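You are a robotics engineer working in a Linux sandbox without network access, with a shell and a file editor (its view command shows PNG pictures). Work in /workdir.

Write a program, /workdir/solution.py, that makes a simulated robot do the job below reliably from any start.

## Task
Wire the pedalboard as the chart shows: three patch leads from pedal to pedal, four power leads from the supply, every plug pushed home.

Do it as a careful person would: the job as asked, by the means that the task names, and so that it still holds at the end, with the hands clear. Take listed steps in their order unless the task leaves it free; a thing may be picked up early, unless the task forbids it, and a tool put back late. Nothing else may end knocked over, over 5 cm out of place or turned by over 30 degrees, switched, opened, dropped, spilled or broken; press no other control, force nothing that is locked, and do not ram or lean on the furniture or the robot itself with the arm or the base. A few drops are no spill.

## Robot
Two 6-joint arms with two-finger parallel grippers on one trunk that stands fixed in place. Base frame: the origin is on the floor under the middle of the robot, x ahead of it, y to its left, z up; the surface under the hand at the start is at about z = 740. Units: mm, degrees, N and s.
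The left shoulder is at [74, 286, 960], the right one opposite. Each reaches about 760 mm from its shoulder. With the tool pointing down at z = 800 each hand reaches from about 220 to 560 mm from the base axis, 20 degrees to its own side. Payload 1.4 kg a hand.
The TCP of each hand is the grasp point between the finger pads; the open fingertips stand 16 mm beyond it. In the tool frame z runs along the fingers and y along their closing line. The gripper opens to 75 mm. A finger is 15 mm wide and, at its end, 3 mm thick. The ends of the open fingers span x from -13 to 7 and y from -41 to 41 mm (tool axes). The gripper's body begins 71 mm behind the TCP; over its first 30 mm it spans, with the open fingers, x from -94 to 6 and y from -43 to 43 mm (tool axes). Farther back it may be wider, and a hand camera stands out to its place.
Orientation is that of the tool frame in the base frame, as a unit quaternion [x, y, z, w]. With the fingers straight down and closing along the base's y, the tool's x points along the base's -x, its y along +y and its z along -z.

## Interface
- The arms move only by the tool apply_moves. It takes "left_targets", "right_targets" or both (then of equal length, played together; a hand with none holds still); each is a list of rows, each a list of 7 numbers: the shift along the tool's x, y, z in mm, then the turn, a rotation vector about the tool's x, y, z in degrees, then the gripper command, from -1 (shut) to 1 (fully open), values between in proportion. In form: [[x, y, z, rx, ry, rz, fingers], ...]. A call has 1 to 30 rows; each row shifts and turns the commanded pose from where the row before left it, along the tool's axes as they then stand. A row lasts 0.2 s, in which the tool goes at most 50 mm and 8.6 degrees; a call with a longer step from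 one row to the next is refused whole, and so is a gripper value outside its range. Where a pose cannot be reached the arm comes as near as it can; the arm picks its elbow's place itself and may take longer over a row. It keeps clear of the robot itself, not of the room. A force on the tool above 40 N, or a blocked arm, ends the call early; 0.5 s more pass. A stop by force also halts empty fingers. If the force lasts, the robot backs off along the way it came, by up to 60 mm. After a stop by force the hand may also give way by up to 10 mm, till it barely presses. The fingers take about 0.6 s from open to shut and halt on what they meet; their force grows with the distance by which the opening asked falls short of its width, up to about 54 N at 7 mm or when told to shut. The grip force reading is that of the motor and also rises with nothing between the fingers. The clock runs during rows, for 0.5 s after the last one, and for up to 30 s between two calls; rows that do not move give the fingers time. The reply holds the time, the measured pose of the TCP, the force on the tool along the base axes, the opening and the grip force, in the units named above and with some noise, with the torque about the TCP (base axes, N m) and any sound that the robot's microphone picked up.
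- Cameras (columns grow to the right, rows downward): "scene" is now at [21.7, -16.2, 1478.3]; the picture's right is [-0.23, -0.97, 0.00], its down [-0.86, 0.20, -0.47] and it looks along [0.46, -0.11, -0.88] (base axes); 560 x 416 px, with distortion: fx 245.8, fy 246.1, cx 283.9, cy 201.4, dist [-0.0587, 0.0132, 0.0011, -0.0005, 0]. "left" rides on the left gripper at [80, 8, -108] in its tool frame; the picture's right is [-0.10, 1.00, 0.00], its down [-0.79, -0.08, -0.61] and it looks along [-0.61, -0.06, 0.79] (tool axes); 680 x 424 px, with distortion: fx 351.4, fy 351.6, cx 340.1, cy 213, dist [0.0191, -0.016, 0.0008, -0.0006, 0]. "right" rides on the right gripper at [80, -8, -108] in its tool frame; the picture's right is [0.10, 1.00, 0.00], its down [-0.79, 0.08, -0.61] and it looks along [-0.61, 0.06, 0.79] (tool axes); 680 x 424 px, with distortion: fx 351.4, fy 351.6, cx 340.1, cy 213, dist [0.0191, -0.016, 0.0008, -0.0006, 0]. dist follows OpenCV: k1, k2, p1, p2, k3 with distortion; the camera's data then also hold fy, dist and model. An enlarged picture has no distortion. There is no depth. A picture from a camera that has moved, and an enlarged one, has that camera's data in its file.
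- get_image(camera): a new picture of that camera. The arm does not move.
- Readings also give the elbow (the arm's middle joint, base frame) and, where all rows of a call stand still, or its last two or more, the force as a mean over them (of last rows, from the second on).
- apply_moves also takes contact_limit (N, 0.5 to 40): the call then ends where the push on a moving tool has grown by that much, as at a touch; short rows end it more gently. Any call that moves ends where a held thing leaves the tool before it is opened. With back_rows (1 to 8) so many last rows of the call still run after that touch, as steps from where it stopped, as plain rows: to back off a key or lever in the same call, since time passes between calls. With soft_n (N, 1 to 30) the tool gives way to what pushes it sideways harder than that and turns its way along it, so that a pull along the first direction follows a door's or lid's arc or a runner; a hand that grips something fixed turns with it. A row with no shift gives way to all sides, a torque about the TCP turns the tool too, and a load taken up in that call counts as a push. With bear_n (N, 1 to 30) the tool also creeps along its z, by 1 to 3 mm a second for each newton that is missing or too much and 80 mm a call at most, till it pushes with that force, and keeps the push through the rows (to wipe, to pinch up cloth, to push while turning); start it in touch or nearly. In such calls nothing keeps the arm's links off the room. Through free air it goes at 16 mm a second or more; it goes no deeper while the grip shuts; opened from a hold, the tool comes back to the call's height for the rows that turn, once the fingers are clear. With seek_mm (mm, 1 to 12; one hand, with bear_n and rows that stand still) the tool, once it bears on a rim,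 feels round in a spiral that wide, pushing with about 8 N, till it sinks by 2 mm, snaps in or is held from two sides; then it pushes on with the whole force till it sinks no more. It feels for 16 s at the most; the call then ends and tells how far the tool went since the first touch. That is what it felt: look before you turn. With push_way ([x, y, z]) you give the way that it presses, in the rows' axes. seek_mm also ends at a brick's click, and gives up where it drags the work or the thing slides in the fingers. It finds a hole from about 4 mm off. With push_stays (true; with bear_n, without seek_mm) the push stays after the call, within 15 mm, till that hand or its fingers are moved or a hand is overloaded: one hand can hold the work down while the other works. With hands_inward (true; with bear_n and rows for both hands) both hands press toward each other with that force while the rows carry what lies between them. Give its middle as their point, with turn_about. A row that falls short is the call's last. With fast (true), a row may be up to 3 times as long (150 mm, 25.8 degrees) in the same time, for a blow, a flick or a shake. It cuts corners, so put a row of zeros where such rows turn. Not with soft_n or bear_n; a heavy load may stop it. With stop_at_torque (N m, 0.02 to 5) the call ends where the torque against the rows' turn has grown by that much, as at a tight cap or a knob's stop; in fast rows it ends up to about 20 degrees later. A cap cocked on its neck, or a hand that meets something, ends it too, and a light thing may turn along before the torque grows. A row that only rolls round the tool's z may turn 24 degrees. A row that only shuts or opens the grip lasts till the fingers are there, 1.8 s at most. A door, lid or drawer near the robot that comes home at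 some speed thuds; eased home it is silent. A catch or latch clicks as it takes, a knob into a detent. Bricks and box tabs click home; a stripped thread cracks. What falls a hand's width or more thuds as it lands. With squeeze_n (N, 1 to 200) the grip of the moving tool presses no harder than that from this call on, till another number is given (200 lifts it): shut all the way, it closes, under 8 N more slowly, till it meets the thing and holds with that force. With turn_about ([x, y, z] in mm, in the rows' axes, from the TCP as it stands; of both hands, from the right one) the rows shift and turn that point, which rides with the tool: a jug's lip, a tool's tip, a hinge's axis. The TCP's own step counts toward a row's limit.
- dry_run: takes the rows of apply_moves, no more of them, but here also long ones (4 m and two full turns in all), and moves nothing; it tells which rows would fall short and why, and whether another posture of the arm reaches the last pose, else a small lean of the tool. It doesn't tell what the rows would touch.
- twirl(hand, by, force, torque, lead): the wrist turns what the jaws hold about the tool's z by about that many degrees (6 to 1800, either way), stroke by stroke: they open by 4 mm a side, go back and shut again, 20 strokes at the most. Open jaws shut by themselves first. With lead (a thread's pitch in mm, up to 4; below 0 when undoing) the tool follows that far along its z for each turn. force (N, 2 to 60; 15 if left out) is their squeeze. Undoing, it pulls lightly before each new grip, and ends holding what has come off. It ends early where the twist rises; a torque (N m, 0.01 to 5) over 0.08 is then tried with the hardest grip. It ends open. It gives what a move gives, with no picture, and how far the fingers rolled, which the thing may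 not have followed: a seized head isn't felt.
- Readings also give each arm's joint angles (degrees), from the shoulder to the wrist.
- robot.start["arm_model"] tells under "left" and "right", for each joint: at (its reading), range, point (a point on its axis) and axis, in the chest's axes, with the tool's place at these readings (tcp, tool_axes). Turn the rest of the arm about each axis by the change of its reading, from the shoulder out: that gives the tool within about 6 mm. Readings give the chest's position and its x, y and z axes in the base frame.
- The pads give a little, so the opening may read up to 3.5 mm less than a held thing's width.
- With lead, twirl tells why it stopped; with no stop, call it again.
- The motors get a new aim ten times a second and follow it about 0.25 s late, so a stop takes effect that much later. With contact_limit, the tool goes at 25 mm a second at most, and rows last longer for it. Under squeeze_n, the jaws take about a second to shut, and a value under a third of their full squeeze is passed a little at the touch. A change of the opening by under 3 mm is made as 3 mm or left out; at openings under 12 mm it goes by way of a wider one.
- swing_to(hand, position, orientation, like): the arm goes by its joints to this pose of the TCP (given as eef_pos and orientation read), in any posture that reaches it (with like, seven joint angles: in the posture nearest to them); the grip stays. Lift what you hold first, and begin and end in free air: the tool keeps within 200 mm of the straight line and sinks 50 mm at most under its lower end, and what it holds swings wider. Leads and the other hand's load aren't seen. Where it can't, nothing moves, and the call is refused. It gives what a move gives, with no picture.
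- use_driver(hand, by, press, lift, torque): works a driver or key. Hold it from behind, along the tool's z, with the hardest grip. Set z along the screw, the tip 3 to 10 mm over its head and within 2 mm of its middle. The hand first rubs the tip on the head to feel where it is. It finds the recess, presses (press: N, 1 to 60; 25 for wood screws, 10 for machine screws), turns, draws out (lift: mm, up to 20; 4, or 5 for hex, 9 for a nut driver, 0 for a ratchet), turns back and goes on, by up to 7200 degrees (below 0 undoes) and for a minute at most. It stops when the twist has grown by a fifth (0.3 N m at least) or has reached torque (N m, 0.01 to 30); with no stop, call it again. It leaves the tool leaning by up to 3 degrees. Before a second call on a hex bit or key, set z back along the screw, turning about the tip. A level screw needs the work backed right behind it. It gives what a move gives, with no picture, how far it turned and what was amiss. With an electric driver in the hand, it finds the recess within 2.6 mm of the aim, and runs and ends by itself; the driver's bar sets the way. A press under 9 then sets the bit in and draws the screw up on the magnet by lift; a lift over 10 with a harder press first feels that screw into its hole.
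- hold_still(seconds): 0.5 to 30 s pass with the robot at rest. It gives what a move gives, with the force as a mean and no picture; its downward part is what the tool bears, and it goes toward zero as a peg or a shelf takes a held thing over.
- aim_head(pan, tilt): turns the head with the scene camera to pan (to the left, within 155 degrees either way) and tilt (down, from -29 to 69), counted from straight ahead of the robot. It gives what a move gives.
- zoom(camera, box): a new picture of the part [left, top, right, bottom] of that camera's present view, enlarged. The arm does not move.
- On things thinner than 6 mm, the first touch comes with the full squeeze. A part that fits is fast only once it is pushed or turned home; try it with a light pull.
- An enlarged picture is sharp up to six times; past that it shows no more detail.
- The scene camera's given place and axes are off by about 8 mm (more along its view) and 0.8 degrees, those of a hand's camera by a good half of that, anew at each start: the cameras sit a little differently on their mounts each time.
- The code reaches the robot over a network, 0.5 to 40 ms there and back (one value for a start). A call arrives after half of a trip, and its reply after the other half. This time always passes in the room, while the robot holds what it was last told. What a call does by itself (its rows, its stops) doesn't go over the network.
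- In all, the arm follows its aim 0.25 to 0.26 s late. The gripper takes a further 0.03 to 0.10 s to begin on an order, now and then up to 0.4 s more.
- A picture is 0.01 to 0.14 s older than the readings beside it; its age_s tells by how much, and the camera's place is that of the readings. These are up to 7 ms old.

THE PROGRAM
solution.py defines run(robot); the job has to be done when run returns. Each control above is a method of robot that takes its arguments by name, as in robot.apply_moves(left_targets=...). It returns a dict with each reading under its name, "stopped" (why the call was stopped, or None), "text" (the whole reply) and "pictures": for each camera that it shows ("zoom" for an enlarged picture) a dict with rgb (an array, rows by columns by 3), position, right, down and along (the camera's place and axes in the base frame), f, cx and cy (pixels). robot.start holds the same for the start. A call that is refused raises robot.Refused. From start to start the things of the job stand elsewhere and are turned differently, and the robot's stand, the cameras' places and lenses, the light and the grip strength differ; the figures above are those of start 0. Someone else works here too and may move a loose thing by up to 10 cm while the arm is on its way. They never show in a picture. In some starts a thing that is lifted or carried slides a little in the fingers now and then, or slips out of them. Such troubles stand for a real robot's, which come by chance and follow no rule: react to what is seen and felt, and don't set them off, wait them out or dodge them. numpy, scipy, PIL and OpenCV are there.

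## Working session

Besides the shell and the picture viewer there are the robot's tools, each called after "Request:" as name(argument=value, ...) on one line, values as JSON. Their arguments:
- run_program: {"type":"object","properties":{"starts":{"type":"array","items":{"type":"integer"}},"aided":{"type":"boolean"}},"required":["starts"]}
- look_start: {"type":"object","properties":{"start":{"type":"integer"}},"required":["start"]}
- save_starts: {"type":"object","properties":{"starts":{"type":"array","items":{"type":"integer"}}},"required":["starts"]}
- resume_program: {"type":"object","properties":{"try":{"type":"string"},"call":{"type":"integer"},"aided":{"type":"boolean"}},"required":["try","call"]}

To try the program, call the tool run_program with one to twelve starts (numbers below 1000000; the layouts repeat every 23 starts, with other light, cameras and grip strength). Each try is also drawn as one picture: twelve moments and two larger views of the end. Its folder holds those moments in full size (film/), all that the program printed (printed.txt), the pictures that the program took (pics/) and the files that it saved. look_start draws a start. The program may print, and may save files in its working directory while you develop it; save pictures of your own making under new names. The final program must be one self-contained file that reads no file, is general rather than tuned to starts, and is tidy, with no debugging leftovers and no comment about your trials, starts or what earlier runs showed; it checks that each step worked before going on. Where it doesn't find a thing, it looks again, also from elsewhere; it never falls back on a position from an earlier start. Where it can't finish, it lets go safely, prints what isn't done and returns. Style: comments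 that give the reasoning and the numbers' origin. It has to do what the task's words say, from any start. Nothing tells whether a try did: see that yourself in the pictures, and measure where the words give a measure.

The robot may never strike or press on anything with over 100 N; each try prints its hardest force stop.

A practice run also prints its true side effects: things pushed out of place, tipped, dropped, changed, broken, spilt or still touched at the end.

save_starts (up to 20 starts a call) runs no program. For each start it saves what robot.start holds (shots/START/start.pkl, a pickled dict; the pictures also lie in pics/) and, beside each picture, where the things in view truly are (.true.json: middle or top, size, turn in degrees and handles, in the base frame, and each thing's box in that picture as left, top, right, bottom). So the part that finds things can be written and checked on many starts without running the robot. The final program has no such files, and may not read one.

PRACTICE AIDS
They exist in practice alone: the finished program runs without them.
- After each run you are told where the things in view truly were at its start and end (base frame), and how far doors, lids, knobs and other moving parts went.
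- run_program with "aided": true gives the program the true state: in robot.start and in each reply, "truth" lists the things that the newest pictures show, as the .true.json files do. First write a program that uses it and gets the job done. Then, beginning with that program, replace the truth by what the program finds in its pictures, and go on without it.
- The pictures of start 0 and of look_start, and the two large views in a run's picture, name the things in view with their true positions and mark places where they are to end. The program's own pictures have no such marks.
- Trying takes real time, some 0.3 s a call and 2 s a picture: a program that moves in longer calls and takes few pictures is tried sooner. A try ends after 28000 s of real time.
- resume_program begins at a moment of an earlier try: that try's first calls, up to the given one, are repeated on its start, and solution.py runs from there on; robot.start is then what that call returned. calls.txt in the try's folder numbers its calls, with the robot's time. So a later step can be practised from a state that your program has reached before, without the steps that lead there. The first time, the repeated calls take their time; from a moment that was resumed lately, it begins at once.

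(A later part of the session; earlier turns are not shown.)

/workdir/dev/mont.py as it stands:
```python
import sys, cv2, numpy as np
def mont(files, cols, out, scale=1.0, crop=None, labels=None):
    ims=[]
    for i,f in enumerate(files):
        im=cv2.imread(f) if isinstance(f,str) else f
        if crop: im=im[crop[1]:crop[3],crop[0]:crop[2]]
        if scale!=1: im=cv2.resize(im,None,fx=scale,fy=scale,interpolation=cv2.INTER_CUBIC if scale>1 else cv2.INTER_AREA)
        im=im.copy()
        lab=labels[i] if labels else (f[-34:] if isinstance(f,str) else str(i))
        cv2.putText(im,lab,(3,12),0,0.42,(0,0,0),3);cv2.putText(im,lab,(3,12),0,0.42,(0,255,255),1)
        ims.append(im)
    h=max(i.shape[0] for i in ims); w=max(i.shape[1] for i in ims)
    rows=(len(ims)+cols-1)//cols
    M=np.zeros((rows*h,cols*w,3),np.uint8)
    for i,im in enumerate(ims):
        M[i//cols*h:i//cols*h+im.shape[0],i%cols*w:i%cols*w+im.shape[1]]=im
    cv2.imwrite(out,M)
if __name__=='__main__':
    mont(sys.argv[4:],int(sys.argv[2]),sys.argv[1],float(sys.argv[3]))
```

```bash
cd /workdir/dev; cat p2.py
```

```text
# ---------------------------------------------------------------------------------------------
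# An arm: where it truly is, and how to bring it somewhere.

class Arm:
    JOINTS = [0, 1, 3, 4, 5, 6]       # of the seven readings; the third joint is fixed
    # The joints give way like springs; these figures come from the readings under known loads.
    STIFFNESS = np.array([80, 80, 80, 10, 10, 10]) * RAD    # N m per degree, from aim to reading
    FLEX = np.array([0, 0, 0, .3, .7, 0])                   # degrees per N m that no reading shows
    FRICTION = np.array([.12, .25, .25, .3, .22, .15])      # degrees by which a joint stops short, at least
    PLAY = np.array([.12, .02, .01, .01, .04, .03])         # backlash, degrees either way
    # What differs from start to start, with its spread: the six joints' zeros, the camera's shift
    # and turn on its mount, the arm's shift and turn against the board, and the wrist's two flexes.
    SPREAD = np.r_[1, .8, .8, 2.5, 2.5, 3, [4.5] * 3, [.4] * 3, [12] * 3, .3, .4, 1.5, .15, .4]
    # The robot keeps these points of the hand (body, camera, fingers) ahead of or over the upper
    # front edge of the plate that its arms stand on. Both are fitted to what dry_run refuses.
    BULK = np.r_[corners((-78, 6), (-40, 40), (-55, -90, -120)), corners((74,), (3, 13), (-101, -124)),
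                 corners((-37, 6), (-33, 33), (-30,)), corners((0,), (-16, 16), (16,))]
    PLATE = np.array([184, 0, 870])

    def __init__(self, robot, board, name):
        self.robot, self.board, self.name = robot, board, name
        self.side = 1 if name == 'left' else -1
        model, chest = robot.start['arm_model'][name], np.array(robot.start['chest position'])
        self.zero, self.limits, points, axes = (np.array(model[key])[self.JOINTS] for key in ('at', 'range', 'point', 'axis'))
        self.points, self.axes = points + chest, axes / norm(axes)[:, None]
        self.tcp, self.tool = model['tcp'] + chest, rotm(rotv(np.array(model['tool_axes']).T))
        self.errors, self.doubt = np.zeros(20), np.diag(self.SPREAD ** 2)
        self.errors[18:] = .3, .9
        self.q, self.play = self.zero, np.zeros(6)
        self.read(robot.start)
        self.commanded, self.aim, self.width = self.reading, self.q, 75.
        self.other, self.snaps = None, 0

    def read(self, reply):
        self.reply = reply
        self.reading = (np.array(reply[self.name + '_eef_pos'], float),
                        Rotation.from_quat(reply[self.name + '_orientation']).as_matrix())
        q = np.array(reply[self.name + '_joint angles'])[self.JOINTS]
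        p, _, points, axes = self.chain(q)      # the joints read to 0.1 degrees only; the TCP's reading is finer
        slopes = np.cross(axes, p - points) * RAD
        q = q + slopes @ np.linalg.solve(slopes.T @ slopes + 5 * np.eye(3), self.reading[0] - p)
        self.q, self.play = q, np.clip(self.play - (q - self.q), -self.PLAY, self.PLAY)
        self.opening = reply[self.name + '_gripper_width']

    def chain(self, q):
        """As the robot reckons it, in the base frame: TCP, tool axes, the joints' points and axes."""
        turns = rotm(self.axes * ((q - self.zero) * RAD)[..., None])
        R, shift, points, axes = np.broadcast_to(np.eye(3), q.shape[:-1] + (3, 3)), 0, [], []
        for i in range(6):
            points.append(R @ self.points[i] + shift)
            axes.append(R @ self.axes[i])
            R = R @ turns[..., i, :, :]
            shift = points[-1] - R @ self.points[i]
        return R @ self.tcp + shift, R @ self.tool, np.stack(points, -2), np.stack(axes, -2)

    def load(self, q):
        """The torque (N m) of the hand's 1.3 kg on the fourth and fifth joints."""
        _, R, points, axes = self.chain(q)
        centre = (.35 * points[..., 4, :] + .95 * points[..., 5, :] + 30 * R[..., 2]) / 1.3
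        return (np.cross(centre[..., None, :] - points[..., 3:5, :], -1.3 * 9.81e-3 * EZ) * axes[..., 3:5, :]).sum(-1)

    def model(self, q):
        """The same as `chain`, but as it truly is, and in the board's frame."""
        true = q + self.errors[:6]
        true[..., 3:5] += self.load(q) * self.errors[18:]
        p, R, points, axes = self.chain(true)
        turn = self.board.turn.T @ rotm(self.errors[15:18] * RAD) @ self.board.axes.T
        shift = (self.errors[12:15] - self.board.shift) @ self.board.turn - turn @ self.board.origin
        return p @ turn.T + shift, turn @ R, points @ turn.T + shift, axes @ turn.T

    def pose(self, pushing=False):
        """Where the tool is."""
        flex = self.FLEX * self.STIFFNESS * (self.aim - self.q) if pushing else 0
        return self.model(self.q + self.play - flex)[:2]

    def solve(self, p, R, q=None):
        """Joint angles for tool poses, and their margins (-99: out of reach)."""
        p = np.broadcast_to(p, np.broadcast_shapes(np.shape(p), R.shape[:-1]))
        if q is None:
            azimuth = bearing(p - self.model(self.q)[2][0])
            q = np.stack(np.broadcast_arrays(-self.side * azimuth, 30, 100, 40, 90,
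                                             self.side * wrap(heading_of(R) - azimuth)), -1)
        q = np.array(np.broadcast_to(q, p.shape[:-1] + (6,)), float)
        for _ in range(16):
            at, Q, points, axes = self.model(q)
            error = np.concatenate([p - at, 200 * rotv(R @ back(Q))], -1)    # a turn counts at 200 mm
            if norm(error).max() < .03:
                break
            slopes = np.concatenate([np.cross(axes, at[..., None, :] - points), 200 * axes], -1)
            step = np.linalg.solve(slopes @ back(slopes) + 25 * np.eye(6), slopes @ error[..., None])[..., 0] / RAD
            q += step / np.maximum(np.abs(step).max(-1, keepdims=True) / 20, 1)
            q[..., 2] = np.maximum(q[..., 2], 5)      # the elbow stays bent the one way
        return q, np.where(norm(error) < .5, self.margin(q), -99)

    def margin(self, q):
        """Degrees left to the nearest joint's end; or, if fewer, half the mm left to the robot's plate."""
        p, R = self.chain(q)[:2]
        room = (p[..., None, :] + self.BULK * [1, self.side, 1] @ back(R) - self.PLATE)[..., ::2].max(-1).min(-1)
        return np.minimum(np.minimum(q - self.limits[:, 0], self.limits[:, 1] - q).min(-1), room / 2)

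    # Seeing. Each picture of the board corrects the errors, as in a Kalman filter.

    def picture(self, box=None):
        """A picture whose camera pose is the one given with it, in the tool's frame."""
        view = View(self.robot.zoom(camera=self.name, box=box) if box else self.robot.get_image(camera=self.name))
        R = self.chain(self.q)[1]
        return view.at((view.p - self.reading[0]) @ R, R.T @ view.R)

    def in_tool(self, picture, errors=None):
        errors = self.errors if errors is None else errors
        turn = rotm(errors[9:12] * RAD)
        return picture.at(turn @ picture.p + errors[6:9], turn @ picture.R)

    def in_room(self, picture):
        (p, R), view = self.pose(), self.in_tool(picture)
        return view.at(p + R @ view.p, R @ view.R)

    def zoom(self, X):
        """An enlarged picture round points of the tool's frame."""
        return self.picture(self.in_tool(self.wide).box(X))

    def slopes(self, view):
        """How each of the errors shifts and turns the camera."""
        def turning(axes, pivots):
            return np.hstack([np.cross(axes, view.p - pivots), axes]) * RAD

        def shifting(axes):
            return np.hstack([axes, 0 * axes])

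        p, R, points, axes = self.model(self.q)
        joints, first = turning(axes, points), self.board.turn
        return np.vstack([joints, shifting(R.T), turning(R.T, p), shifting(first),
                          turning(first, (self.errors[12:15] - self.board.shift) @ first),
                          joints[3:5] * self.load(self.q)[:, None]]).T

    def learn(self, misfit, noise):
        """One update of the filter. `misfit` gives measured minus expected, and the latter's slopes."""
        before = self.errors
        for _ in range(4):
            error, slopes = misfit()
            gain = self.doubt @ slopes.T @ np.linalg.inv(slopes @ self.doubt @ slopes.T + noise)
            self.errors = before + gain @ (error + slopes @ (self.errors - before))
        self.doubt = self.doubt - gain @ slopes @ self.doubt

    def look(self):
        """A whole picture, placed by the model; and placed by the board's marks (None if too few show)."""
        self.wide = self.picture()
        view = self.in_room(self.wide)
        noise = np.diag(np.repeat([.35, .1 * RAD], 3) ** 2)       # what the model leaves unexplained
        doubt = np.diag(self.slopes(view) @ self.doubt @ self.slopes(view).T + noise)
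        spread, turn = np.sqrt(doubt[:3].sum()), np.sqrt(doubt[3:].sum()) / RAD
        # At first the errors of head and arm add up, to some 40 mm. The wider the search, the more marks agree by chance.
        reaches, enough = ((64, 24, 10, 3), 15) if spread > 18 else ((32, 10, 3), 10) if turn > 1 else ((8, 3), 5)
        seen, marks, info = resect(view, spread, turn, reaches)
        if turn > 1: dbg.log('  doubt', spread, turn)  #DBG
        if marks < enough:
            dbg.log('  no marks', self.name, marks)  #DBG
            return view, None

        def misfit():
            now = self.in_room(self.wide)
            return np.r_[seen.p - now.p, rotv(seen.R @ now.R.T)], self.slopes(now)

        noise = noise + np.linalg.inv(info + np.diag([.01] * 3 + [100] * 3))
        error, slopes = misfit()
        e0 = error  #DBG
        chi = error @ np.linalg.solve(slopes @ self.doubt @ slopes.T + noise, error)  #DBG
        if error @ np.linalg.solve(slopes @ self.doubt @ slopes.T + noise, error) < 100:    # else the board has moved
            self.learn(misfit, noise)
        dbg.log('  look', self.name, marks, e0[:3], e0[3:] / RAD, 'res', misfit()[0][:3], round(chi))  #DBG
        return self.in_room(self.wide), seen

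    def learn_fingertips(self, pictures):
        """The board shows where the camera is, the wide open fingers how it sits on the hand."""
        right = np.array([(-27, 37.5, -10), (-7, 37.5, 16), (5, 37.5, 16), (5, 40.3, 16), (4.9, 44.1, -8)])
        fingers = np.array([right, right[::-1] * [1, -1, 1]])

        def middles(errors):
            return self.in_tool(self.wide, errors).project(fingers).mean(1).ravel()

        def misfit():
            shifts = [find_finger(pictures, outline) for outline in self.in_tool(self.wide).project(fingers)]
            moved = np.array([middles(self.errors + .01 * e) for e in np.eye(20)])
            return np.ravel(shifts), (moved - middles(self.errors)).T / .01

        before = self.errors, self.doubt
        e0 = misfit()[0]  #DBG
        self.learn(misfit, .5 ** 2 * np.eye(4))
        dbg.log('  tips', self.name, e0, misfit()[0], before[0][6:12], self.errors[6:12])  #DBG
        if norm(misfit()[0]) < 1.5 and np.abs(self.errors[9:12]).max() < 1.5:
            return True
        self.errors, self.doubt = before      # no place of the camera explains both fingers
        return False

    # Moving. Moves are planned in joint angles, so the arm's aim is known at all times.

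    def legs(self, qs):
        """The shifts and turns, in the tool's axes, from the commanded pose through these postures."""
        p, R = (np.concatenate([[now], then]) for now, then in zip(self.commanded, self.chain(np.array(qs))))
        return np.hstack([apply(back(R[:-1]), np.diff(p, axis=0)), rotv(back(R[:-1]) @ R[1:]) / RAD])

    def send(self, qs, others=None, **options):
        """Takes the arm through these postures; and, in step with it, the other arm through those."""
        moves = {self: qs, self.other: others} if others else {self: qs}
        legs = {arm: arm.legs(moves[arm]) for arm in moves}
        counts = np.max([norm(each.reshape(-1, 2, 3)) / (49, 8.5) for each in legs.values()], (0, 2)).astype(int) + 1   # a row's limits
        rows = {arm: np.array([[*leg[:3] @ rotm(leg[3:] * RAD * i / n) / n, *leg[3:] / n, arm.width / 37.5 - 1]
                               for leg, n in zip(legs[arm], counts) for i in range(n)]) for arm in moves}
        for i in range(0, counts.sum(), 30):
            reply = self.robot.apply_moves(**{arm.name + '_targets': rows[arm][i:i + 30].tolist() for arm in moves}, **options)
            dbg.reply(reply)  #DBG
            self.read(reply)
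            self.other.read(reply)
            self.snaps += 'snap' in reply['text']
            if reply['stopped'] or 'out of reach' in reply['text']:
                self.regain()
                self.other.regain()
                raise Miss(reply['stopped'] or f'the {self.name} arm fell short')
        for arm in moves:
            arm.commanded, arm.aim = arm.chain(moves[arm][-1])[:2], moves[arm][-1]

    def regain(self):
        """Sets the commanded pose to where the hand is, after a move that ended elsewhere."""
        here, q = self.reading, self.q
        try:
            self.read(self.robot.swing_to(hand=self.name, position=self.reply[self.name + '_eef_pos'],
                                          orientation=self.reply[self.name + '_orientation'],
                                          like=self.reply[self.name + '_joint angles']))
        except self.robot.Refused as why:
            print(f'{self.name} arm: {why}')
        self.commanded, self.aim = here, q

    def arc(self, q0, q1, step=40):
        """From one posture to another by the joints."""
        (p0, p1), _, _, _ = self.model(np.array([q0, q1]))
        n = int(max(1.15 * norm(p1 - p0) / step, np.abs(q1 - q0).max() / 6)) + 1
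        return list(np.linspace(q0, q1, n + 1)[1:])

    def line(self, q0, p1, R1, step=25):
        """From a posture to a pose in a straight line; where that can't be, in an arch or by the joints."""
        q1, margin = self.solve(p1, R1)
        if margin < -1:
            raise Miss(f'out of the {self.name} arm\'s reach')
        p0, R0 = self.model(q0)[:2]
        turn = wrap(heading_of(R1) - heading_of(R0))
        turn += 360 * np.round((self.turn(q0, q1) - turn) / 360)
        rest = rotv(R0.T @ about(EZ, -turn) @ R1)
        n = int(max(norm(p1 - p0) / step, (abs(turn) + norm(rest) / RAD) / 6)) + 1
        t = np.arange(1, n + 1)[:, None] / n
        for arch in (0, 20, 45):
            qs, margins = self.solve(p0 + t * (p1 - p0) + arch * np.sin(np.pi * t) * EZ,
                                     about(EZ, turn * t[:, 0]) @ R0 @ rotm(rest * t), q0 + t * (q1 - q0))
            if margins.min() >= min(0, self.margin(q0), margin) - .1:
                return list(qs)
        return self.arc(q0, q1, step)

    def turn(self, q0, q1):
        """About how far, and which way round, the hand turns between two postures."""
        return self.side * ((q1 - q0)[..., 5] - (q1 - q0)[..., 0])

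    def route(self, *poses, swing=False):
        qs = self.arc(self.aim, self.solve(*poses[0])[0]) if swing else self.line(self.aim, *poses[0])
        for pose in poses[1:]:
            qs += self.line(qs[-1], *pose)
        return qs

    def lag(self):
        """How far the hand is held back from its aim. Friction and weight explain up to 10 mm."""
        return norm(self.commanded[0] - self.reading[0])

    def go(self, *poses, swing=False):
        """Through these poses in free air; with `swing`, by the joints to the first."""
        qs = self.route(*poses, swing=swing)
        self.send(qs + qs[-1:])
        if self.lag() > 35:
            dbg.log('  short', self.aim - self.q)  #DBG
            self.regain()
            raise Miss(f'the {self.name} arm did not get where it was sent')

    def carry(self, *poses):
        """Like `go`, with a lead in the hand. Should its cable catch, the soft arm would pull with
        about 10 N more for each 50 mm, so it goes in such stretches, and back if it is held."""
        qs = [self.aim] + self.route(*poses)
        legs = self.legs(qs)
        ends = [*np.flatnonzero(np.diff(np.cumsum(norm(legs[:, :3]) + norm(legs[:, 3:])) // 60)) + 1, len(qs) - 1]
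        for start, end in zip([0] + ends, ends):
            self.send(qs[start + 1:end + 1] or qs[-1:])
            dbg.lags.append(round(self.lag()))  #DBG
            if self.lag() > 22:
                dbg.log('  caught', self.pose()[0], self.commanded[0] - self.reading[0], self.reply[self.name + '_force'])  #DBG
                self.send(qs[end::-1])
                raise Miss('its cable has caught on something')
        dbg.log('  lags', dbg.lags); dbg.lags.clear()  #DBG

    def nudge(self, p, R):
        """A short move that makes up for friction and backlash. A joint that goes on the same way
        will lag as it does now; one that turns back will lag on the other side."""
        short = self.solve(p, R, self.q)[0] - self.q - self.play
        way, lag = np.tanh(short / .1), self.aim - self.q
        slack = np.maximum(self.FRICTION - np.sign(short) * lag, 0) + self.PLAY + np.sign(short) * self.play
        aim = np.clip(self.aim + short + way * slack, *(self.limits + [1, -1]).T)
        self.send(self.arc(self.aim, aim, 10) + [aim])

    def settle(self, p, R, within, tries):
        """Brings the tool exactly to a pose close by. Gives what is left of the way."""
        for _ in range(tries):
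            at, Q = self.pose()
            dbg.log('     settle', p - at, rotv(R @ Q.T) / RAD)  #DBG
            if norm(p - at) < within and norm(rotv(R @ Q.T)) < RAD:
                break
            self.nudge(p, R)
        return p - self.pose()[0]

    def give(self, q, point, force):
        """How far the joints give when the tool presses on a point with this force. The wrist is so
        soft that a plain push of 12 N would tip the hand by 20 degrees; to push straight, each
        joint has to be aimed so far beyond its place."""
        points, axes = self.model(q)[2:]
        return np.cross(axes, point - points) @ force / 1000 * (1 / self.STIFFNESS + self.FLEX)

    def grip(self, width, squeeze=200):
        self.width = width
        self.send([self.aim] * 3, squeeze_n=squeeze)
```

```bash
cd /workdir/dev; R=/workdir/runs/064_start419/pics; python mont.py m1.png 3 0.65 $R/0{08,11,13,15,18,20,23,25,28,48,57,67}_left.png
```

```text
(no output)
```

View /workdir/dev/m1.png

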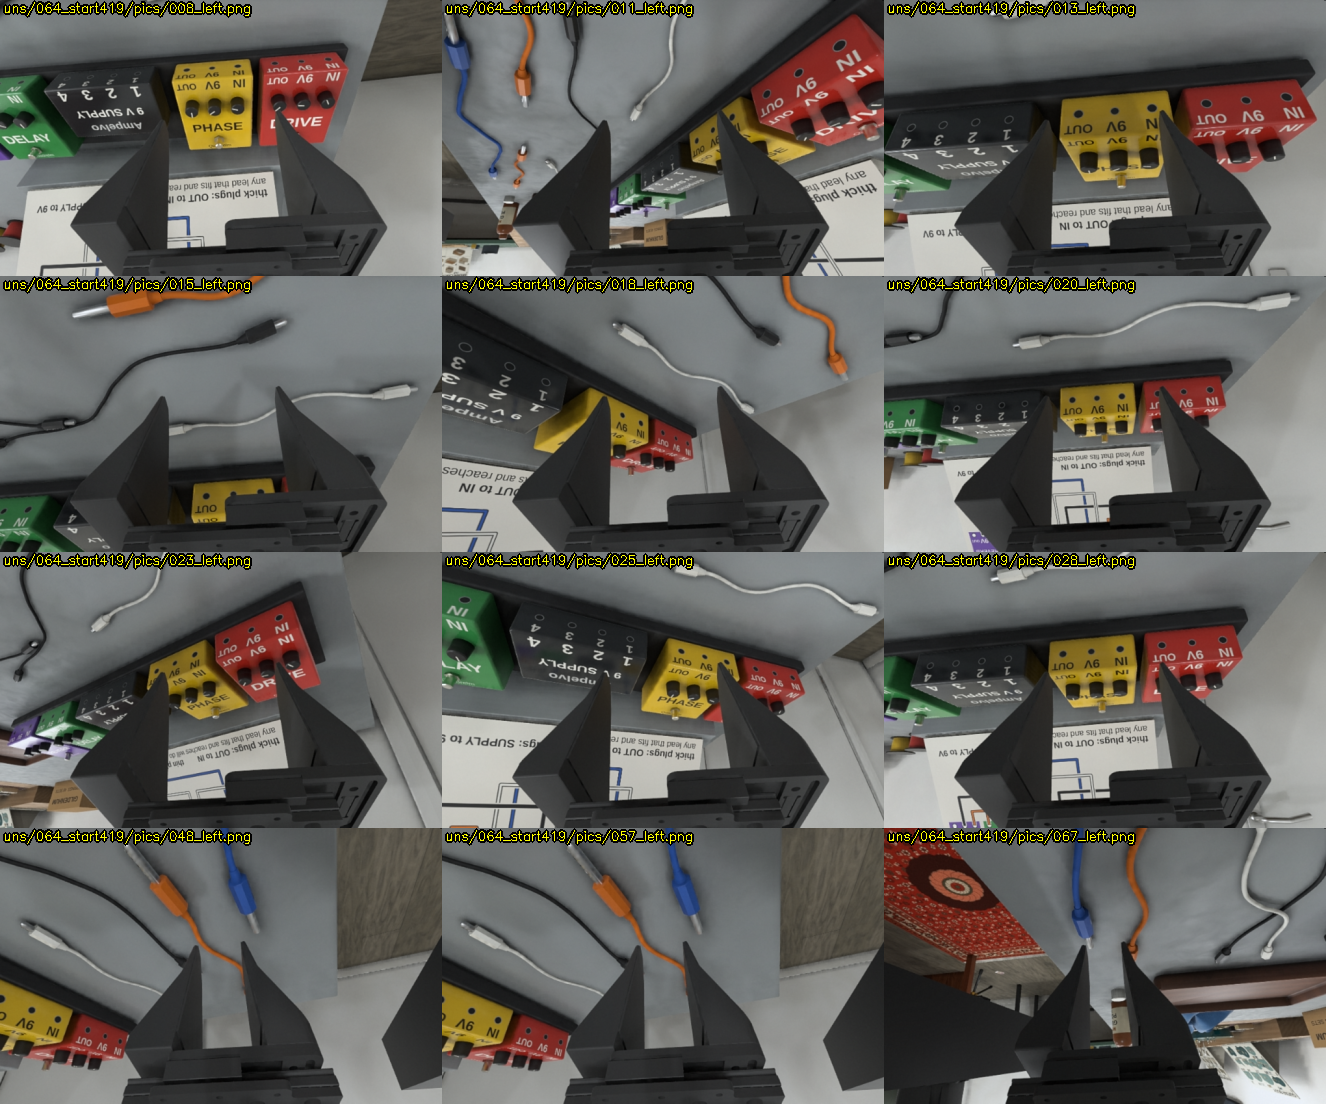

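```bash
cd /workdir/dev; cat p4.py
```

```text
# ---------------------------------------------------------------------------------------------
# Doing it.

HOME = .5       # the gap between a plug and its socket is measured to 0.2 mm
STEEP = 14.     # a plug that is taken more steeply than this leaves the hand camera too low at the socket


class Board:
    """The board's frame: where it stood in the base frame when first seen, and how it has slid since."""

    def __init__(self):
        self.origin, self.axes = np.zeros(3), np.eye(3)
        self.shift, self.turn = np.zeros(3), np.eye(3)

    def from_base(self, p, R):
        return ((p - self.origin) @ self.axes - self.shift) @ self.turn, self.turn.T @ self.axes.T @ R


class Hold(namedtuple('Hold', 'kind middle axes')):
    """A held plug, in the tool's frame."""

    def aligned(self):
        """The pin's tip in the tool's frame, and the tool's axes that point the pin into the board."""
        along = self.axes[:, 0]
        return self.middle + along * (self.kind.body / 2 + self.kind.pin), rotm(np.cross(posture(0.) @ along, EX)) @ posture(0.)


def body_corners(kind, middle, axes, spare):
    l, w = kind.body / 2 + spare, kind.width / 2 + spare / 2
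    return middle + corners((-l, l), (-w, w), (-w, w)) @ axes.T


class Push:
    """A held plug at its socket's mouth, and the pushes that take it in. They are level, since a side
    force jams the pin. Each eases off again, for the robot takes a lasting one for a blocked arm."""
    DOWN = np.array([-.2, 0, -1])       # the way the other hand presses: down, and a little against the push

    def __init__(self, arm, hold, mouth):
        self.arm, self.kind, self.mouth = arm, hold.kind, mouth
        self.tip, self.R = hold.aligned()
        self.lag, self.snaps, self.bracing = arm.aim - arm.q, arm.snaps, None

    def depth(self):
        p, R = self.arm.pose(pushing=True)
        return (p + R @ self.tip - self.mouth)[0]

    def snapped(self):
        return self.arm.snaps > self.snaps

    def press(self, ahead, *forces):
        """Aims so far ahead of where the pin is, and with these forces in turn. Gives the way made.
        A firm push wiggles the plug by 2 degrees and 2.5 N, which saves a third of the force."""
        arm, before, aims, others = self.arm, self.depth(), [], None
        target = self.mouth + (before + ahead) * EX
        q = arm.solve(target - self.R @ self.tip, self.R, arm.q)[0]
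        for i, force in enumerate(forces):
            y, z, _ = towards(90. * i) * (force == max(forces) >= 9)
            R = rotm([0, 2 * z * RAD, 2 * y * RAD]) @ self.R
            wiggle = arm.solve(target - R @ self.tip, R, q)[0] - q
            wiggle /= max(np.abs(wiggle).max() / 6, 1)        # a nearly straight elbow would swing far
            aims.append(q + self.lag + wiggle + arm.give(q, self.mouth, [force, 2.5 * y, 2.5 * z]))
        if self.bracing:
            q, give = self.bracing        # past 20 degrees of give the robot would take the joint for blocked
            others = [q + give * np.clip(force - 2, 0, 20 / np.abs(give).max()) for force in forces]
        try:
            arm.send(aims, others)
        except Miss:      # the robot has stopped the push, which leaves the plug where it is
            pass
        p, Q = arm.pose(pushing=True)  #DBG
        dbg.log('    F', max(forces), p + Q @ self.tip - self.mouth, rotv(Q @ self.R.T) / RAD, *([arm.other.pose(True)[0] - arm.other.model(self.bracing[0])[0]] if self.bracing else []))  #DBG
        return self.depth() - before

    def enter(self):
        """Light pushes; whether the pin has found the hole. A patch plug slides in by 11 mm freely. A
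        power plug stalls at 3.5 mm, which is within the error of its measured place, but then gives
        way by some 1.5 mm under 7.5 N, as it does not on the rim."""
        for _ in range(5):
            if self.press(5, 1.5, 1.5) < 2.5:
                break
        gain = self.press(5, 4.5, 4.5) + self.press(5, 7.5, 7.5, 7.5, 3)
        return self.snapped() or (self.depth() > 8 if self.kind is PATCH else self.depth() + 2 * gain > 3.5) or self.holds()

    def holds(self):
        """A pull of about 2 N; whether the pin stays in. If not, it ends clear of the mouth."""
        before = self.depth()
        self.press(-14, 0, 0, 0)
        return self.depth() > before - 5

    def brace(self):
        """Sets the other hand's fingertips on the supply's bare top, as near this socket as leaves both
        hands room. Of the poses that it can reach it takes the one in which its wrist gives least."""
        helper, y = self.arm.other, self.mouth[1]
        point = np.array([45, np.clip(y + 190 * helper.side, -48, 48), TOP])
        inward, tilt, lean = corners(np.arange(0, 51, 10), np.arange(5, 56, 10), np.arange(0, 41, 10)).T
        R = posture(-helper.side * inward, tilt, -helper.side * lean)
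        p = point - R @ [5, 0, 16]
        over = p + [0, 30 * helper.side, 50]
        q, margin = helper.solve(p, R)
        margin = np.minimum(margin, helper.solve(over, R, q)[1])
        hand = p[:, None] + hand_outline(0) @ back(R)
        apart = np.where(hand[..., 2] > 55, helper.side * (hand[..., 1] - y), NEVER).min(1)     # the pushing hand takes 43
        give = helper.give(q, point, self.DOWN)
        cost = (np.abs(give).max(1) + lean / 40 + 2 * ramp(q[:, 2], 45, 15) + ramp(margin, 15, 3) + ramp(apart, 80, 58)
                + NEVER * ((margin < 3) | (apart < 58) | hits_board(p + 5 * EZ, R, 0, ())))
        i = cost.argmin()
        dbg.log('  brace', point[1], inward[i], tilt[i], lean[i], 'give', np.abs(give[i]).max(), 'apart', apart[i], 'q', q[i], cost[i])  #DBG
        if cost[i] < NEVER:
            helper.width = 0
            helper.go((over[i], R[i]), (p[i] + 8 * EZ, R[i]), swing=True)
            helper.send(list(np.linspace(helper.aim, q[i] + 3 * give[i], 9)[1:]))     # about 1 mm a row, so as not to knock
            dbg.log('  touch', helper.pose()[0] - p[i], helper.reply[helper.name + '_force'])  #DBG
            self.bracing = q[i], give[i]

    def drive(self, most):
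        """Harder and harder, up to this force, until the plug snaps home; whether it has.

        Left to itself the board slides from 19 N on in its middle and from 13 N at its ends, where
        it turns about the far end; the plugs take 12 to 25 N. So the other hand holds the board
        down. It can't if this arm has reached across to its side."""
        y = self.mouth[1]
        if not self.snapped() and self.arm.side * y > 0:
            self.brace()
        if not self.bracing:
            most = np.interp(abs(y), (0, 140, 280), (15.5, 12, 9))
        force = min(10.5, most)
        for _ in range(12):
            # If the plug seems to be past home, the board or the fingers have slid; a new grip does better.
            if self.snapped() or self.depth() > self.kind.pin + (5 if force < 21 else 0) or force > most:
                break
            if self.press(5, force - 4, *[force] * 8, .6 * force, 3) < 2.5 and not self.snapped():
                force += np.clip(most - force, .1, 2.5)
        if self.snapped():        # that is some 2 mm short of home
            force = min(force, 18)
            self.press(3, force - 4, *[force] * 5, .6 * force, 3)
        self.press(0, 1.5, 0, 0)
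        dbg.log('  pushed', y, self.snapped(), force, self.depth())  #DBG
        return self.snapped()


class Job:
    def __init__(self, robot):
        self.robot, self.board = robot, Board()
        self.arms = left, right = [Arm(robot, self.board, name) for name in ('left', 'right')]
        left.other, right.other = right, left
        self.seated = {}      # socket: how far its plug still stands out; 0 is home
        self.snapped = {}     # socket whose plug was heard to snap: how often it has been pushed since
        self.misses = []      # (arm, place of its pads) of the steps that put no plug in
        self.tries = []       # since the last plug went in: the sockets missed, and the colours laid anew
        self.leads = []       # the leads with a loose end, as last seen
        self.head = None      # the scene camera's whole view, in the board's frame

    # Getting to know the board and the arms.

    def park(self, arm):
        """Beside the shoulder, out of the scene camera's view of the table."""
        arm.go(self.board.from_base(np.array([170., 480 * arm.side, 1000]), posture(30. * arm.side)), swing=True)

    def scene(self, X):
        return View(self.robot.zoom(camera='scene', box=self.head.box(X))).at(self.head.p, self.head.R)

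    def locate_board(self):
        for pan, tilt in ((0, 62), (0, 55), (15, 60), (-15, 60)):
            self.robot.aim_head(pan=pan, tilt=tilt)
            given = View(self.robot.get_image(camera='scene'))
            origin, axes = find_board(given)
            self.head = given.at((given.p - origin) @ axes, axes.T @ given.R)
            seen, marks, _ = resect(self.scene(corners((-10, 130), (-300, 300), (TABLE, 30))), 8, 1, (32, 10, 3))
            dbg.log('board', marks)  #DBG
            if marks >= 12:
                self.head = given.at(seen.p, seen.R)
                axes = given.R @ seen.R.T
                self.board.origin = np.r_[(given.p - axes @ seen.p)[:2], SOCKET_HEIGHT]
                self.board.axes = about(EZ, bearing(axes[:, 0]))
                return
        raise Miss('the pedalboard was not found')

    def calibrate(self, arm):
        """Looks at the board with the wrist turned different ways, which tells the errors apart."""
        pictures, good = [], 0
        for x, y, z, heading, tilt in ((-40, 140, 150, 0, 10), (-120, 200, 70, -55, 25), (-50, 120, 50, 0, 25),
                                       (-170, 120, 30, 0, 3), (-130, 60, 70, 55, 25), (-150, 140, 60, 0, 35), (-90, 220, 110, -25, 20),
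                                       (-90, 40, 110, 25, 20), (-100, 140, 80, 0, 30)):
            pose = np.array([x, y * arm.side, z], float), posture(heading * arm.side, tilt)
            if arm.solve(*pose)[1] < 8:
                continue
            arm.go(pose, swing=True)
            good += arm.look()[1] is not None
            pictures.append(arm.wide)
            if good >= 4 and len(pictures) >= 5 and arm.learn_fingertips(pictures):
                break
        self.park(arm)
        if good < 2:
            raise Miss(f'the {arm.name} hand camera did not see the board')

    def follow_board(self, shift, turn):
        turn = about(EZ, turn)
        self.board.shift, self.board.turn = self.board.shift + self.board.turn @ shift, self.board.turn @ turn
        self.head = self.head.at((self.head.p - shift) @ turn, turn.T @ self.head.R)

    def watch(self, xs=(-310, 16)):
        """Two enlarged halves of the table from the head. If the board has moved, its frame follows."""
        for attempt in range(4):
            views = [self.scene(corners(xs, ys, (TABLE, TOP))) for ys in ((-420, 12), (-12, 420))]
            slid = board_shift(views, 8)
            dbg.log('slid', slid)  #DBG
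            if slid:
                if norm(slid[0]) + 4 * abs(slid[1]) > 1:       # 1 degree is 4 mm at the outer sockets
                    self.follow_board(*slid)
                return [view.at(self.head.p, self.head.R) for view in views]
            if attempt:       # it has been moved far: back to the paint
                given = View(self.robot.get_image(camera='scene'))
                origin, axes = find_board(given)
                origin, axes = (origin - given.p) @ given.R @ self.head.R.T + self.head.p, self.head.R @ given.R.T @ axes
                self.follow_board(origin * [1, 1, 0], bearing(axes[:, 0]))
            slid = board_shift([self.scene(corners((-40, 160), (-330, 330), (TABLE, 30)))], 28)
            if slid:
                self.follow_board(*slid)
        raise Miss('the pedalboard is out of sight')

    def outlooks(self):
        """Views of the table: from the head; from there with the ground beside the board; from each hand."""
        yield self.watch()
        yield self.watch((-340, 90))
        x, z, tilt = corners((-200, -160, -120, -80), (120, 80), (0, 15)).T
        for y, heading in ((170, 0), (40, 30), (260, -30)):
            for arm in self.arms:
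                p, R = np.c_[x, 0 * x + y * arm.side, z], posture(heading * arm.side, tilt)
                for i in np.flatnonzero(arm.solve(p, R)[1] > 5)[:1]:
                    arm.width = 75
                    arm.go((p[i], R[i]), swing=True)
                    view = arm.look()[0]
                    view.rgb = without_fingers(arm.in_tool(arm.wide))
                    self.park(arm)
                    yield [view]

    def survey(self, views):
        """The table as these views show it: its plan, and the leads that still have a loose end."""
        plan = Plan(views, np.array([-330, -430]), np.array([90, 430]))
        leads = [lead for colour in KIND for lead in self.find_leads(plan, views[0], colour)]
        dbg.survey(self, plan, leads, views)  #DBG
        return plan, leads

    def find_leads(self, plan, eye, colour):
        kind, found, leads, taken = KIND[colour], [], [], []
        lines = [line[1:] for line in CHART if line.colour == colour and not set(line[1:]) <= set(self.seated)]
        loose_ends, whole = 2 * sum(not set(line) & set(self.seated) for line in lines), int(CABLE[colour] / 3)
        plugs = plan.plugs(colour) if lines else []
        for socket in self.seated:      # a plug in its socket doesn't count, nor its relief, which looks like half of one
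            body, relief = eye.drop(np.array([(-kind.body / 2, SOCKETS[socket], 0), outlet(socket)]), plan.HEIGHT)
            plugs = [plug for plug in plugs if norm(plug.middle - body) > 12 and (norm(plug.middle - relief) > 16 or plug.score > .85)]
        # A plug that an arch has come to cross is still where it was while half of it shows there.
        plugs += [old._replace(score=.9) for lead in self.leads if lines and lead.colour == colour for old in lead.plugs
                  if plan.filled(colour, old) > .5 and all(norm(old.middle - plug.middle) > kind.body / 2 for plug in plugs)]
        # A lead with an end hidden is still a lead, but only for want of a whole one.
        for socket in (socket for line in lines for socket in line if socket in self.seated):
            steps = plan.follow(colour, eye.drop(outlet(socket) + 2 * EX, plan.HEIGHT), 180., CABLE[colour] + 45)
            found += [(*plan.join(steps, colour, plug), socket, [plug]) for plug in plugs]
            found.append((49.9, plan.course(steps[:whole]), socket, []))
        for i, plug in enumerate(plugs):
            steps = plan.follow(colour, root(kind, plug), plug.heading + 180, CABLE[colour] + 45)
            found += [(*plan.join(steps, colour, other), None, [plug, other]) for other in plugs[i + 1:]]
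            doubt = 25 * (1.2 - plug.score) + 10 * plan.read(plan.off_table, plug.middle)
            found.append((40 + doubt, plan.course(steps[:whole]), None, [plug]))
< truncated lines 265-356 >
...for height in (HOVER + 14, 19) if grasp.aside.any()]
        arm.send(arm.route(*detour, (p + 19 * EZ, R)))
        arm.settle(p + 14 * EZ, R, 2, 3)
        left = arm.settle(p, R, 1.5, 2)
        dbg.log('  down', left @ about(EZ, heading), arm.reply[arm.name + '_force'])  #DBG
        if left[2] < -4.5:
            raise Miss('a finger came down on something')
        if pitch_of(axes) > STEEP:      # in a light grip it turns level when it is set down on the table
            arm.grip(0, squeeze=2)
            caught, sink = arm.opening > kind.width - 2.5, (middle[2] - TABLE - kind.width / 2) * EZ
            if not caught:
                arm.grip(opening_for(kind, grasp.style.skew))
            left = arm.settle(p - sink, R, 1, 4)
            middle, axes = middle - sink - left * caught, about(EZ, heading)
            dbg.log('  flatten', caught, arm.opening, sink[2], left)  #DBG
        elif (by_cable or grasp.style.lean) and not grasp.style.lift:      # the tips have to slide on the table
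            arm.nudge(p - 6 * EZ, R)
        arm.grip(0)
        dbg.log('  grip', arm.opening, (arm.pose()[0] - p) @ about(EZ, heading))  #DBG
        # The pads give about 1 mm. A cable is too thin to tell; the next look shows if it has come along.
        if not by_cable and not kind.width - 2.5 < arm.opening < kind.width + 1:
            raise Miss(f'the fingers closed at {arm.opening:.1f} mm, not on the plug alone')
        p, R = arm.pose()
        along = axes[:, 0] @ R * [1, 0, 1]
        along /= norm(along)
        across = EY * -np.sign(along[0])
        return Hold(kind, (middle + (towards(heading) - axes[:, 0]) * (kind.body / 2 - kind.grip) - p) @ R * [1, 0, 1],
                    np.array([along, across, np.cross(along, across)]).T)

    def check_hold(self, arm, hold):
        """Measures the plug between the fingers; their flat pads leave it free only in their plane."""
        kind = hold.kind
        if arm.opening < kind.width - 2.5:
            raise Miss('the plug has slipped out')
        view = arm.in_tool(arm.zoom(body_corners(*hold, 7)))
        middle, axes, _ = fit_plug(view, kind._replace(width=kind.held), *hold[1:], (2, .7, 2), (1.5, 4, .7))
        dbg.log('  hold', (middle - hold.middle) @ hold.axes, rotv(hold.axes.T @ axes) / RAD, dbg.LAST[1], 'at', middle @ posture(0.).T, arm.opening)  #DBG
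        # Its distance, told by its size alone, is no surer than what was known before.
        return Hold(kind, view.p + (middle - view.p) * (1 + norm(hold.middle - view.p) / norm(middle - view.p)) / 2, axes)

    def let_go(self, arm, kind):
        arm.grip(kind.width + 9)
        p, R = arm.pose()
        arm.go((p + 20 * EZ, R), (np.r_[p[:2], CARRY + 10], R))

    def lay(self, arm, kind, p, R):
        """Sets the held plug down with the tool in this pose."""
        arm.carry((np.r_[p[:2], CARRY], R), (p + 10 * EZ, R))
        arm.settle(p + EZ, R, 2, 1)
        self.let_go(arm, kind)

    # Putting a plug in.

    def sight(self, arm, socket):
        """Where the arm has to reckon this socket's mouth, by what its own camera shows."""
        mouth = SOCKETS[socket] * EY
        for again in (False, True):
            view, seen = arm.look()
            if seen:
                target = view.p + view.R @ seen.R.T @ (mouth - seen.p)
                dbg.log('  target', target - mouth)  #DBG
                if again or norm(target - mouth) < 3:
                    return target
            if not again:
                self.watch()
        raise Miss(f'the hand camera does not see {socket}')

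    def insert(self, arm, hold, socket):
        """From above the socket, with a plug in the hand, until it is in."""
        # The mouth guides a pin from 2 mm off. The height is the least sure, so after a miss that
        # is varied first.
        drives = 0
        for i, (dy, dz) in enumerate(((0, 0), (0, 0), (0, -1.6), (0, 1.6), (1.6, 0), (-1.6, 0), (0, -3.2), (0, 3.2))):
            if i in (0, 1, 4):
                mouth = self.sight(arm, socket)
            hold = self.check_hold(arm, hold)
            tip, R = hold.aligned()
            target = mouth + (0, dy, dz)
            if i == 0:
                arm.go((target + (-16, 0, 18) - R @ tip, R), (target - 9 * EX - R @ tip, R))
            arm.settle(target - 5.5 * EX - R @ tip, R, 1.5, 3)
            for depth in (-4, -2.5, -1):      # small steps, in which no joint has to turn back
                arm.nudge(target + depth * EX - R @ tip, R)
                dbg.log('     step', depth, arm.pose()[0] + arm.pose()[1] @ tip - target)  #DBG
            dbg.mark(self, arm, hold, target, socket)  #DBG
            push = Push(arm, hold, target)
            if push.enter():
                if self.seat(push, socket):
                    return
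                drives += 1
            arm.go((target - 8 * EX - R @ tip, R))
            if drives == 2:       # it gave way but didn't go in: the plug isn't held as it seems
                break
        raise Miss(f'the pin did not find {socket}')

    def seat(self, push, socket):
        """Drives the plug in as far as it goes, and notes how far that is. False if it isn't in at all."""
        self.seated[socket] = 3
        if socket in self.snapped:      # a plug snaps only once, and the rest of its way is easy
            push.drive(15.5)
            self.seated[socket] = HOME
            self.snapped[socket] += 1
        elif push.drive(28):
            self.seated[socket] = HOME
            self.snapped[socket] = 0
        elif ((depth := push.depth()) > 15 and push.kind is PATCH) or push.holds():
            self.seated[socket] = np.clip(push.kind.pin - depth, 3, push.kind.pin - 3)
            push.press(0, 0, 0)
        else:
            del self.seated[socket]
        if push.bracing:
            self.withdraw(push.arm.other)
        return socket in self.seated

    def gauge(self, arm, socket):
        """Measures and notes how far the plug in this socket stands out. Gives the socket's mouth."""
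        kind, mouth = TAKES[socket], self.sight(arm, socket)
        expected = mouth - (kind.body / 2 + self.seated[socket]) * EX
        middle, axes, _, view = self.measure(arm, kind, expected, np.eye(3), (2.5, .7, 2.5), (10, 2, 1.5))
        pin = view.drop(middle + axes[:, 0] * (kind.body / 2 + 3), mouth[2])     # the body may droop, the pin can't
        gap = 3 - (pin - mouth)[0]
        bare = (norm(find_marks(arm.in_room(arm.wide), 3)[0] - SOCKETS[socket] * EY) < 1).any()     # the socket's ring shows
        dbg.log('  seat', socket, middle - mouth + kind.body / 2 * EX, np.r_[-gap, (pin - mouth)[1], bare], rotv(axes) / RAD, dbg.LAST[1])  #DBG
        if bare or gap > 5:
            self.snapped.pop(socket, None)
        # With each further push it is likelier that the measure is off than that the plug is.
        home = socket in self.snapped and gap < HOME * (1 + self.snapped[socket])
        self.seated[socket] = 0 if home else np.clip(gap, HOME, kind.pin)
        return mouth

    def push_home(self, arm, socket):
        """Takes hold of a plug that stands out of its socket, and pushes it home. The grip is 2 mm
        farther back than usual, so that the fingers surely don't meet the pedal first."""
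        kind, style = TAKES[socket], Style(0., 0., STYLES[socket_costs(arm, socket).argmin(), 2], 0.)
        grasp = Grasp(arm, kind._replace(grip=kind.grip + 2), style, np.zeros(3))
        p, R = grip_pose(kind, np.array([-kind.body / 2 - self.seated[socket], SOCKETS[socket], 0]), 0., *style)
        arm.width = opening_for(kind, 0)
        arm.go((np.r_[p[:2], 70], R), (p + HOVER * EZ, R), swing=True)
        mouth = self.gauge(arm, socket)
        if not (gap := self.seated[socket]):
            return
        try:
            hold = self.close_on(grasp, mouth - (kind.body / 2 + gap) * EX, np.eye(3))._replace(kind=kind)
        except Miss:
            if arm.opening < kind.width - 2.5:       # the plug has fallen out
                del self.seated[socket]
                self.snapped.pop(socket, None)
            raise
        p, R = arm.pose()
        if not self.seat(Push(arm, hold, (p + R @ hold.aligned()[0]) * [0, 1, 1] + mouth * EX), socket):
            self.insert(arm, hold, socket)
        if gap < 1:       # it looked home and has borne the hardest push, so its snap went unheard
            self.snapped.setdefault(socket, 0)
            self.seated[socket] = HOME
        self.let_go(arm, kind)
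        self.gauge(arm, socket)

    def inspect(self):
        """Looks at all plugs once more, for the later work may have drawn one out."""
        for arm in self.arms:
            arm.width = 75
            for y in (208 * arm.side, 76 * arm.side):
                arm.go((np.array([-45, y, 65]), posture(0.)), swing=True)
                for socket in self.seated:
                    if abs(SOCKETS[socket] - y) < 62:
                        self.gauge(arm, socket)
            self.park(arm)

    # The whole job.

    def perform(self, step, eye):
        arm = step.grasp.arm
        hold = self.take(step.lead.colour, step.plug, step.grasp, eye)
        self.tries.append(step.socket or step.lead.colour)
        p, R = arm.pose()
        if step.grasp.aside.any():
            arm.carry((p + 7 * EZ, R), (p + step.grasp.aside + 7 * EZ, R))
        p = p + step.grasp.aside
        if step.socket is None:
            arm.carry((np.r_[p[:2], CARRY], R))
            self.lay(arm, hold.kind, *step.way[0])
            return
        arm.carry((p + 25 * EZ, R))
        hold = self.check_hold(arm, hold)
        arm.carry((np.r_[p[:2], CARRY], R), *step.way)
        self.insert(arm, hold, step.socket)
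        self.tries.clear()
        self.let_go(arm, hold.kind)
        self.gauge(arm, step.socket)

    def withdraw(self, arm):
        p, R = arm.pose()
        arm.send(arm.arc(arm.aim, arm.solve(np.r_[p[:2], max(p[2] + 10, 80)], R, arm.q)[0]))
        self.park(arm)

    def put_down(self, arm, planner, step):
        """Lays a held plug down. One whose lead is half in goes back to where it lay. Any other stays
        close by, for its stiff cable would push other leads off the table if it were drawn back."""
        kind, (p, R) = step.grasp.kind, arm.pose()
        if p[0] > STAGE and p[2] < CARRY - 10:
            arm.go((p - 8 * EX, R), (np.r_[STAGE, p[1], CARRY], R))
            p, R = arm.pose()
        if step.lead.socket:
            lying = np.r_[step.plug.middle[:2], TABLE + kind.width / 2] + step.grasp.aside
            return self.lay(arm, kind, *grip_pose(kind, lying, step.plug.heading, *step.grasp.style))
        dx, dy, turn = corners(np.arange(0, -121, -20), np.arange(-60, 61, 30), (0, -30, 30, -60, 60)).T
        places, Q = np.c_[min(p[0], STAGE) + dx, p[1] + dy, 0 * dx + TABLE + 18], about(EZ, turn) @ R
        blocked = (arm.solve(places, Q, arm.q)[1] < 1) | hits_board(places, Q, 22, self.seated)
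        i = np.argmin(np.hypot(dx, dy) / 40 + np.abs(turn) / 30 + 6 * planner.under_arch(places, heading_of(Q)) + NEVER * blocked)
        self.lay(arm, kind, places[i], Q[i])

    def clear(self):
        """Opens the fingers, and takes both arms off the table."""
        for arm in self.arms:
            for _ in range(3):
                try:
                    if arm.pose()[0][2] < 150 or arm.width == 0:
                        arm.grip(max(arm.width, 22))
                        self.withdraw(arm)
                    break
                except Miss as why:
                    print(f'{arm.name} arm: {why}')

    def next_plug(self):
        """Looks the table over, and takes the best step that it finds."""
        for views in self.outlooks():
            planner = Planner(self, views[0], *self.survey(views))
            if steps := planner.steps():
                break
        else:
            if not self.misses:
                return False
            self.misses.clear()
            raise Miss('only steps that have failed before are left')
        step, arm = steps[0], steps[0].grasp.arm
        dbg.step(self, steps)  #DBG
        self.leads = [lead for lead in planner.leads if lead is not step.lead]
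        self.misses.append((arm, pads_on(step.grasp.kind, *step.plug[:2])))
        try:
            self.perform(step, planner.eye)
            if step.socket:       # a step that only lays a plug down stays noted: if it has worked, nothing lies there now
                self.misses.pop()
            self.park(arm)
        except Miss:
            if arm.width == 0 and arm.opening > 3 and arm.pose()[0][2] > TABLE + 28 and step.socket not in self.seated:
                self.put_down(arm, planner, step)
            raise
        return True

    def prepare(self):
        """Finds the board and ties both arms to it; whether that has worked."""
        for _ in range(3):
            try:
                for arm in self.arms:
                    self.park(arm)
                self.locate_board()
                for arm in self.arms:
                    self.calibrate(arm)
                return True
            except Miss as why:
                print(f'Setting up failed, for {why}')
                self.clear()
        return False

    def wire(self):
        """Plug by plug. One that stands out is pushed home before the next is taken."""
        pushes, inspected = [], False
        for _ in range(100):
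            dbg.checkpoint(self)  #DBG
            pushes = [socket for socket in pushes if socket in self.seated]
            socket = next((socket for socket, gap in self.seated.items() if gap and pushes.count(socket) < 5), None)
            try:
                if socket:
                    pushes.append(socket)
                    arm = min(self.arms, key=lambda arm: socket_costs(arm, socket).min() - np.sign(arm.side * SOCKETS[socket]) * 5)
                    self.watch()
                    self.push_home(arm, socket)
                    self.park(arm)
                elif len(self.seated) < len(TAKES):
                    inspected = False
                    if not self.next_plug():
                        print('No loose plug can be taken.')
                        return
                elif not inspected:
                    self.inspect()
                    inspected = True
                else:
                    return
            except (Miss, self.robot.Refused) as why:
                print(f'Once more, for {why}')
                dbg.log('MISS', why)  #DBG
                self.clear()


def run(robot):
    job = Job(robot)
    job = dbg.begin(job)  #DBG
    try:
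        if job.prepare():
            job.wire()
    except (Miss, robot.Refused) as why:
        print(f'Stopped: {why}')
        job.clear()
    open_sockets = [socket for line in CHART for socket in line[1:] if job.seated.get(socket) != 0]
    print('Not done: ' + ', '.join(open_sockets) if open_sockets else 'All seven leads are in.')
    dbg.end(job)  #DBG
```

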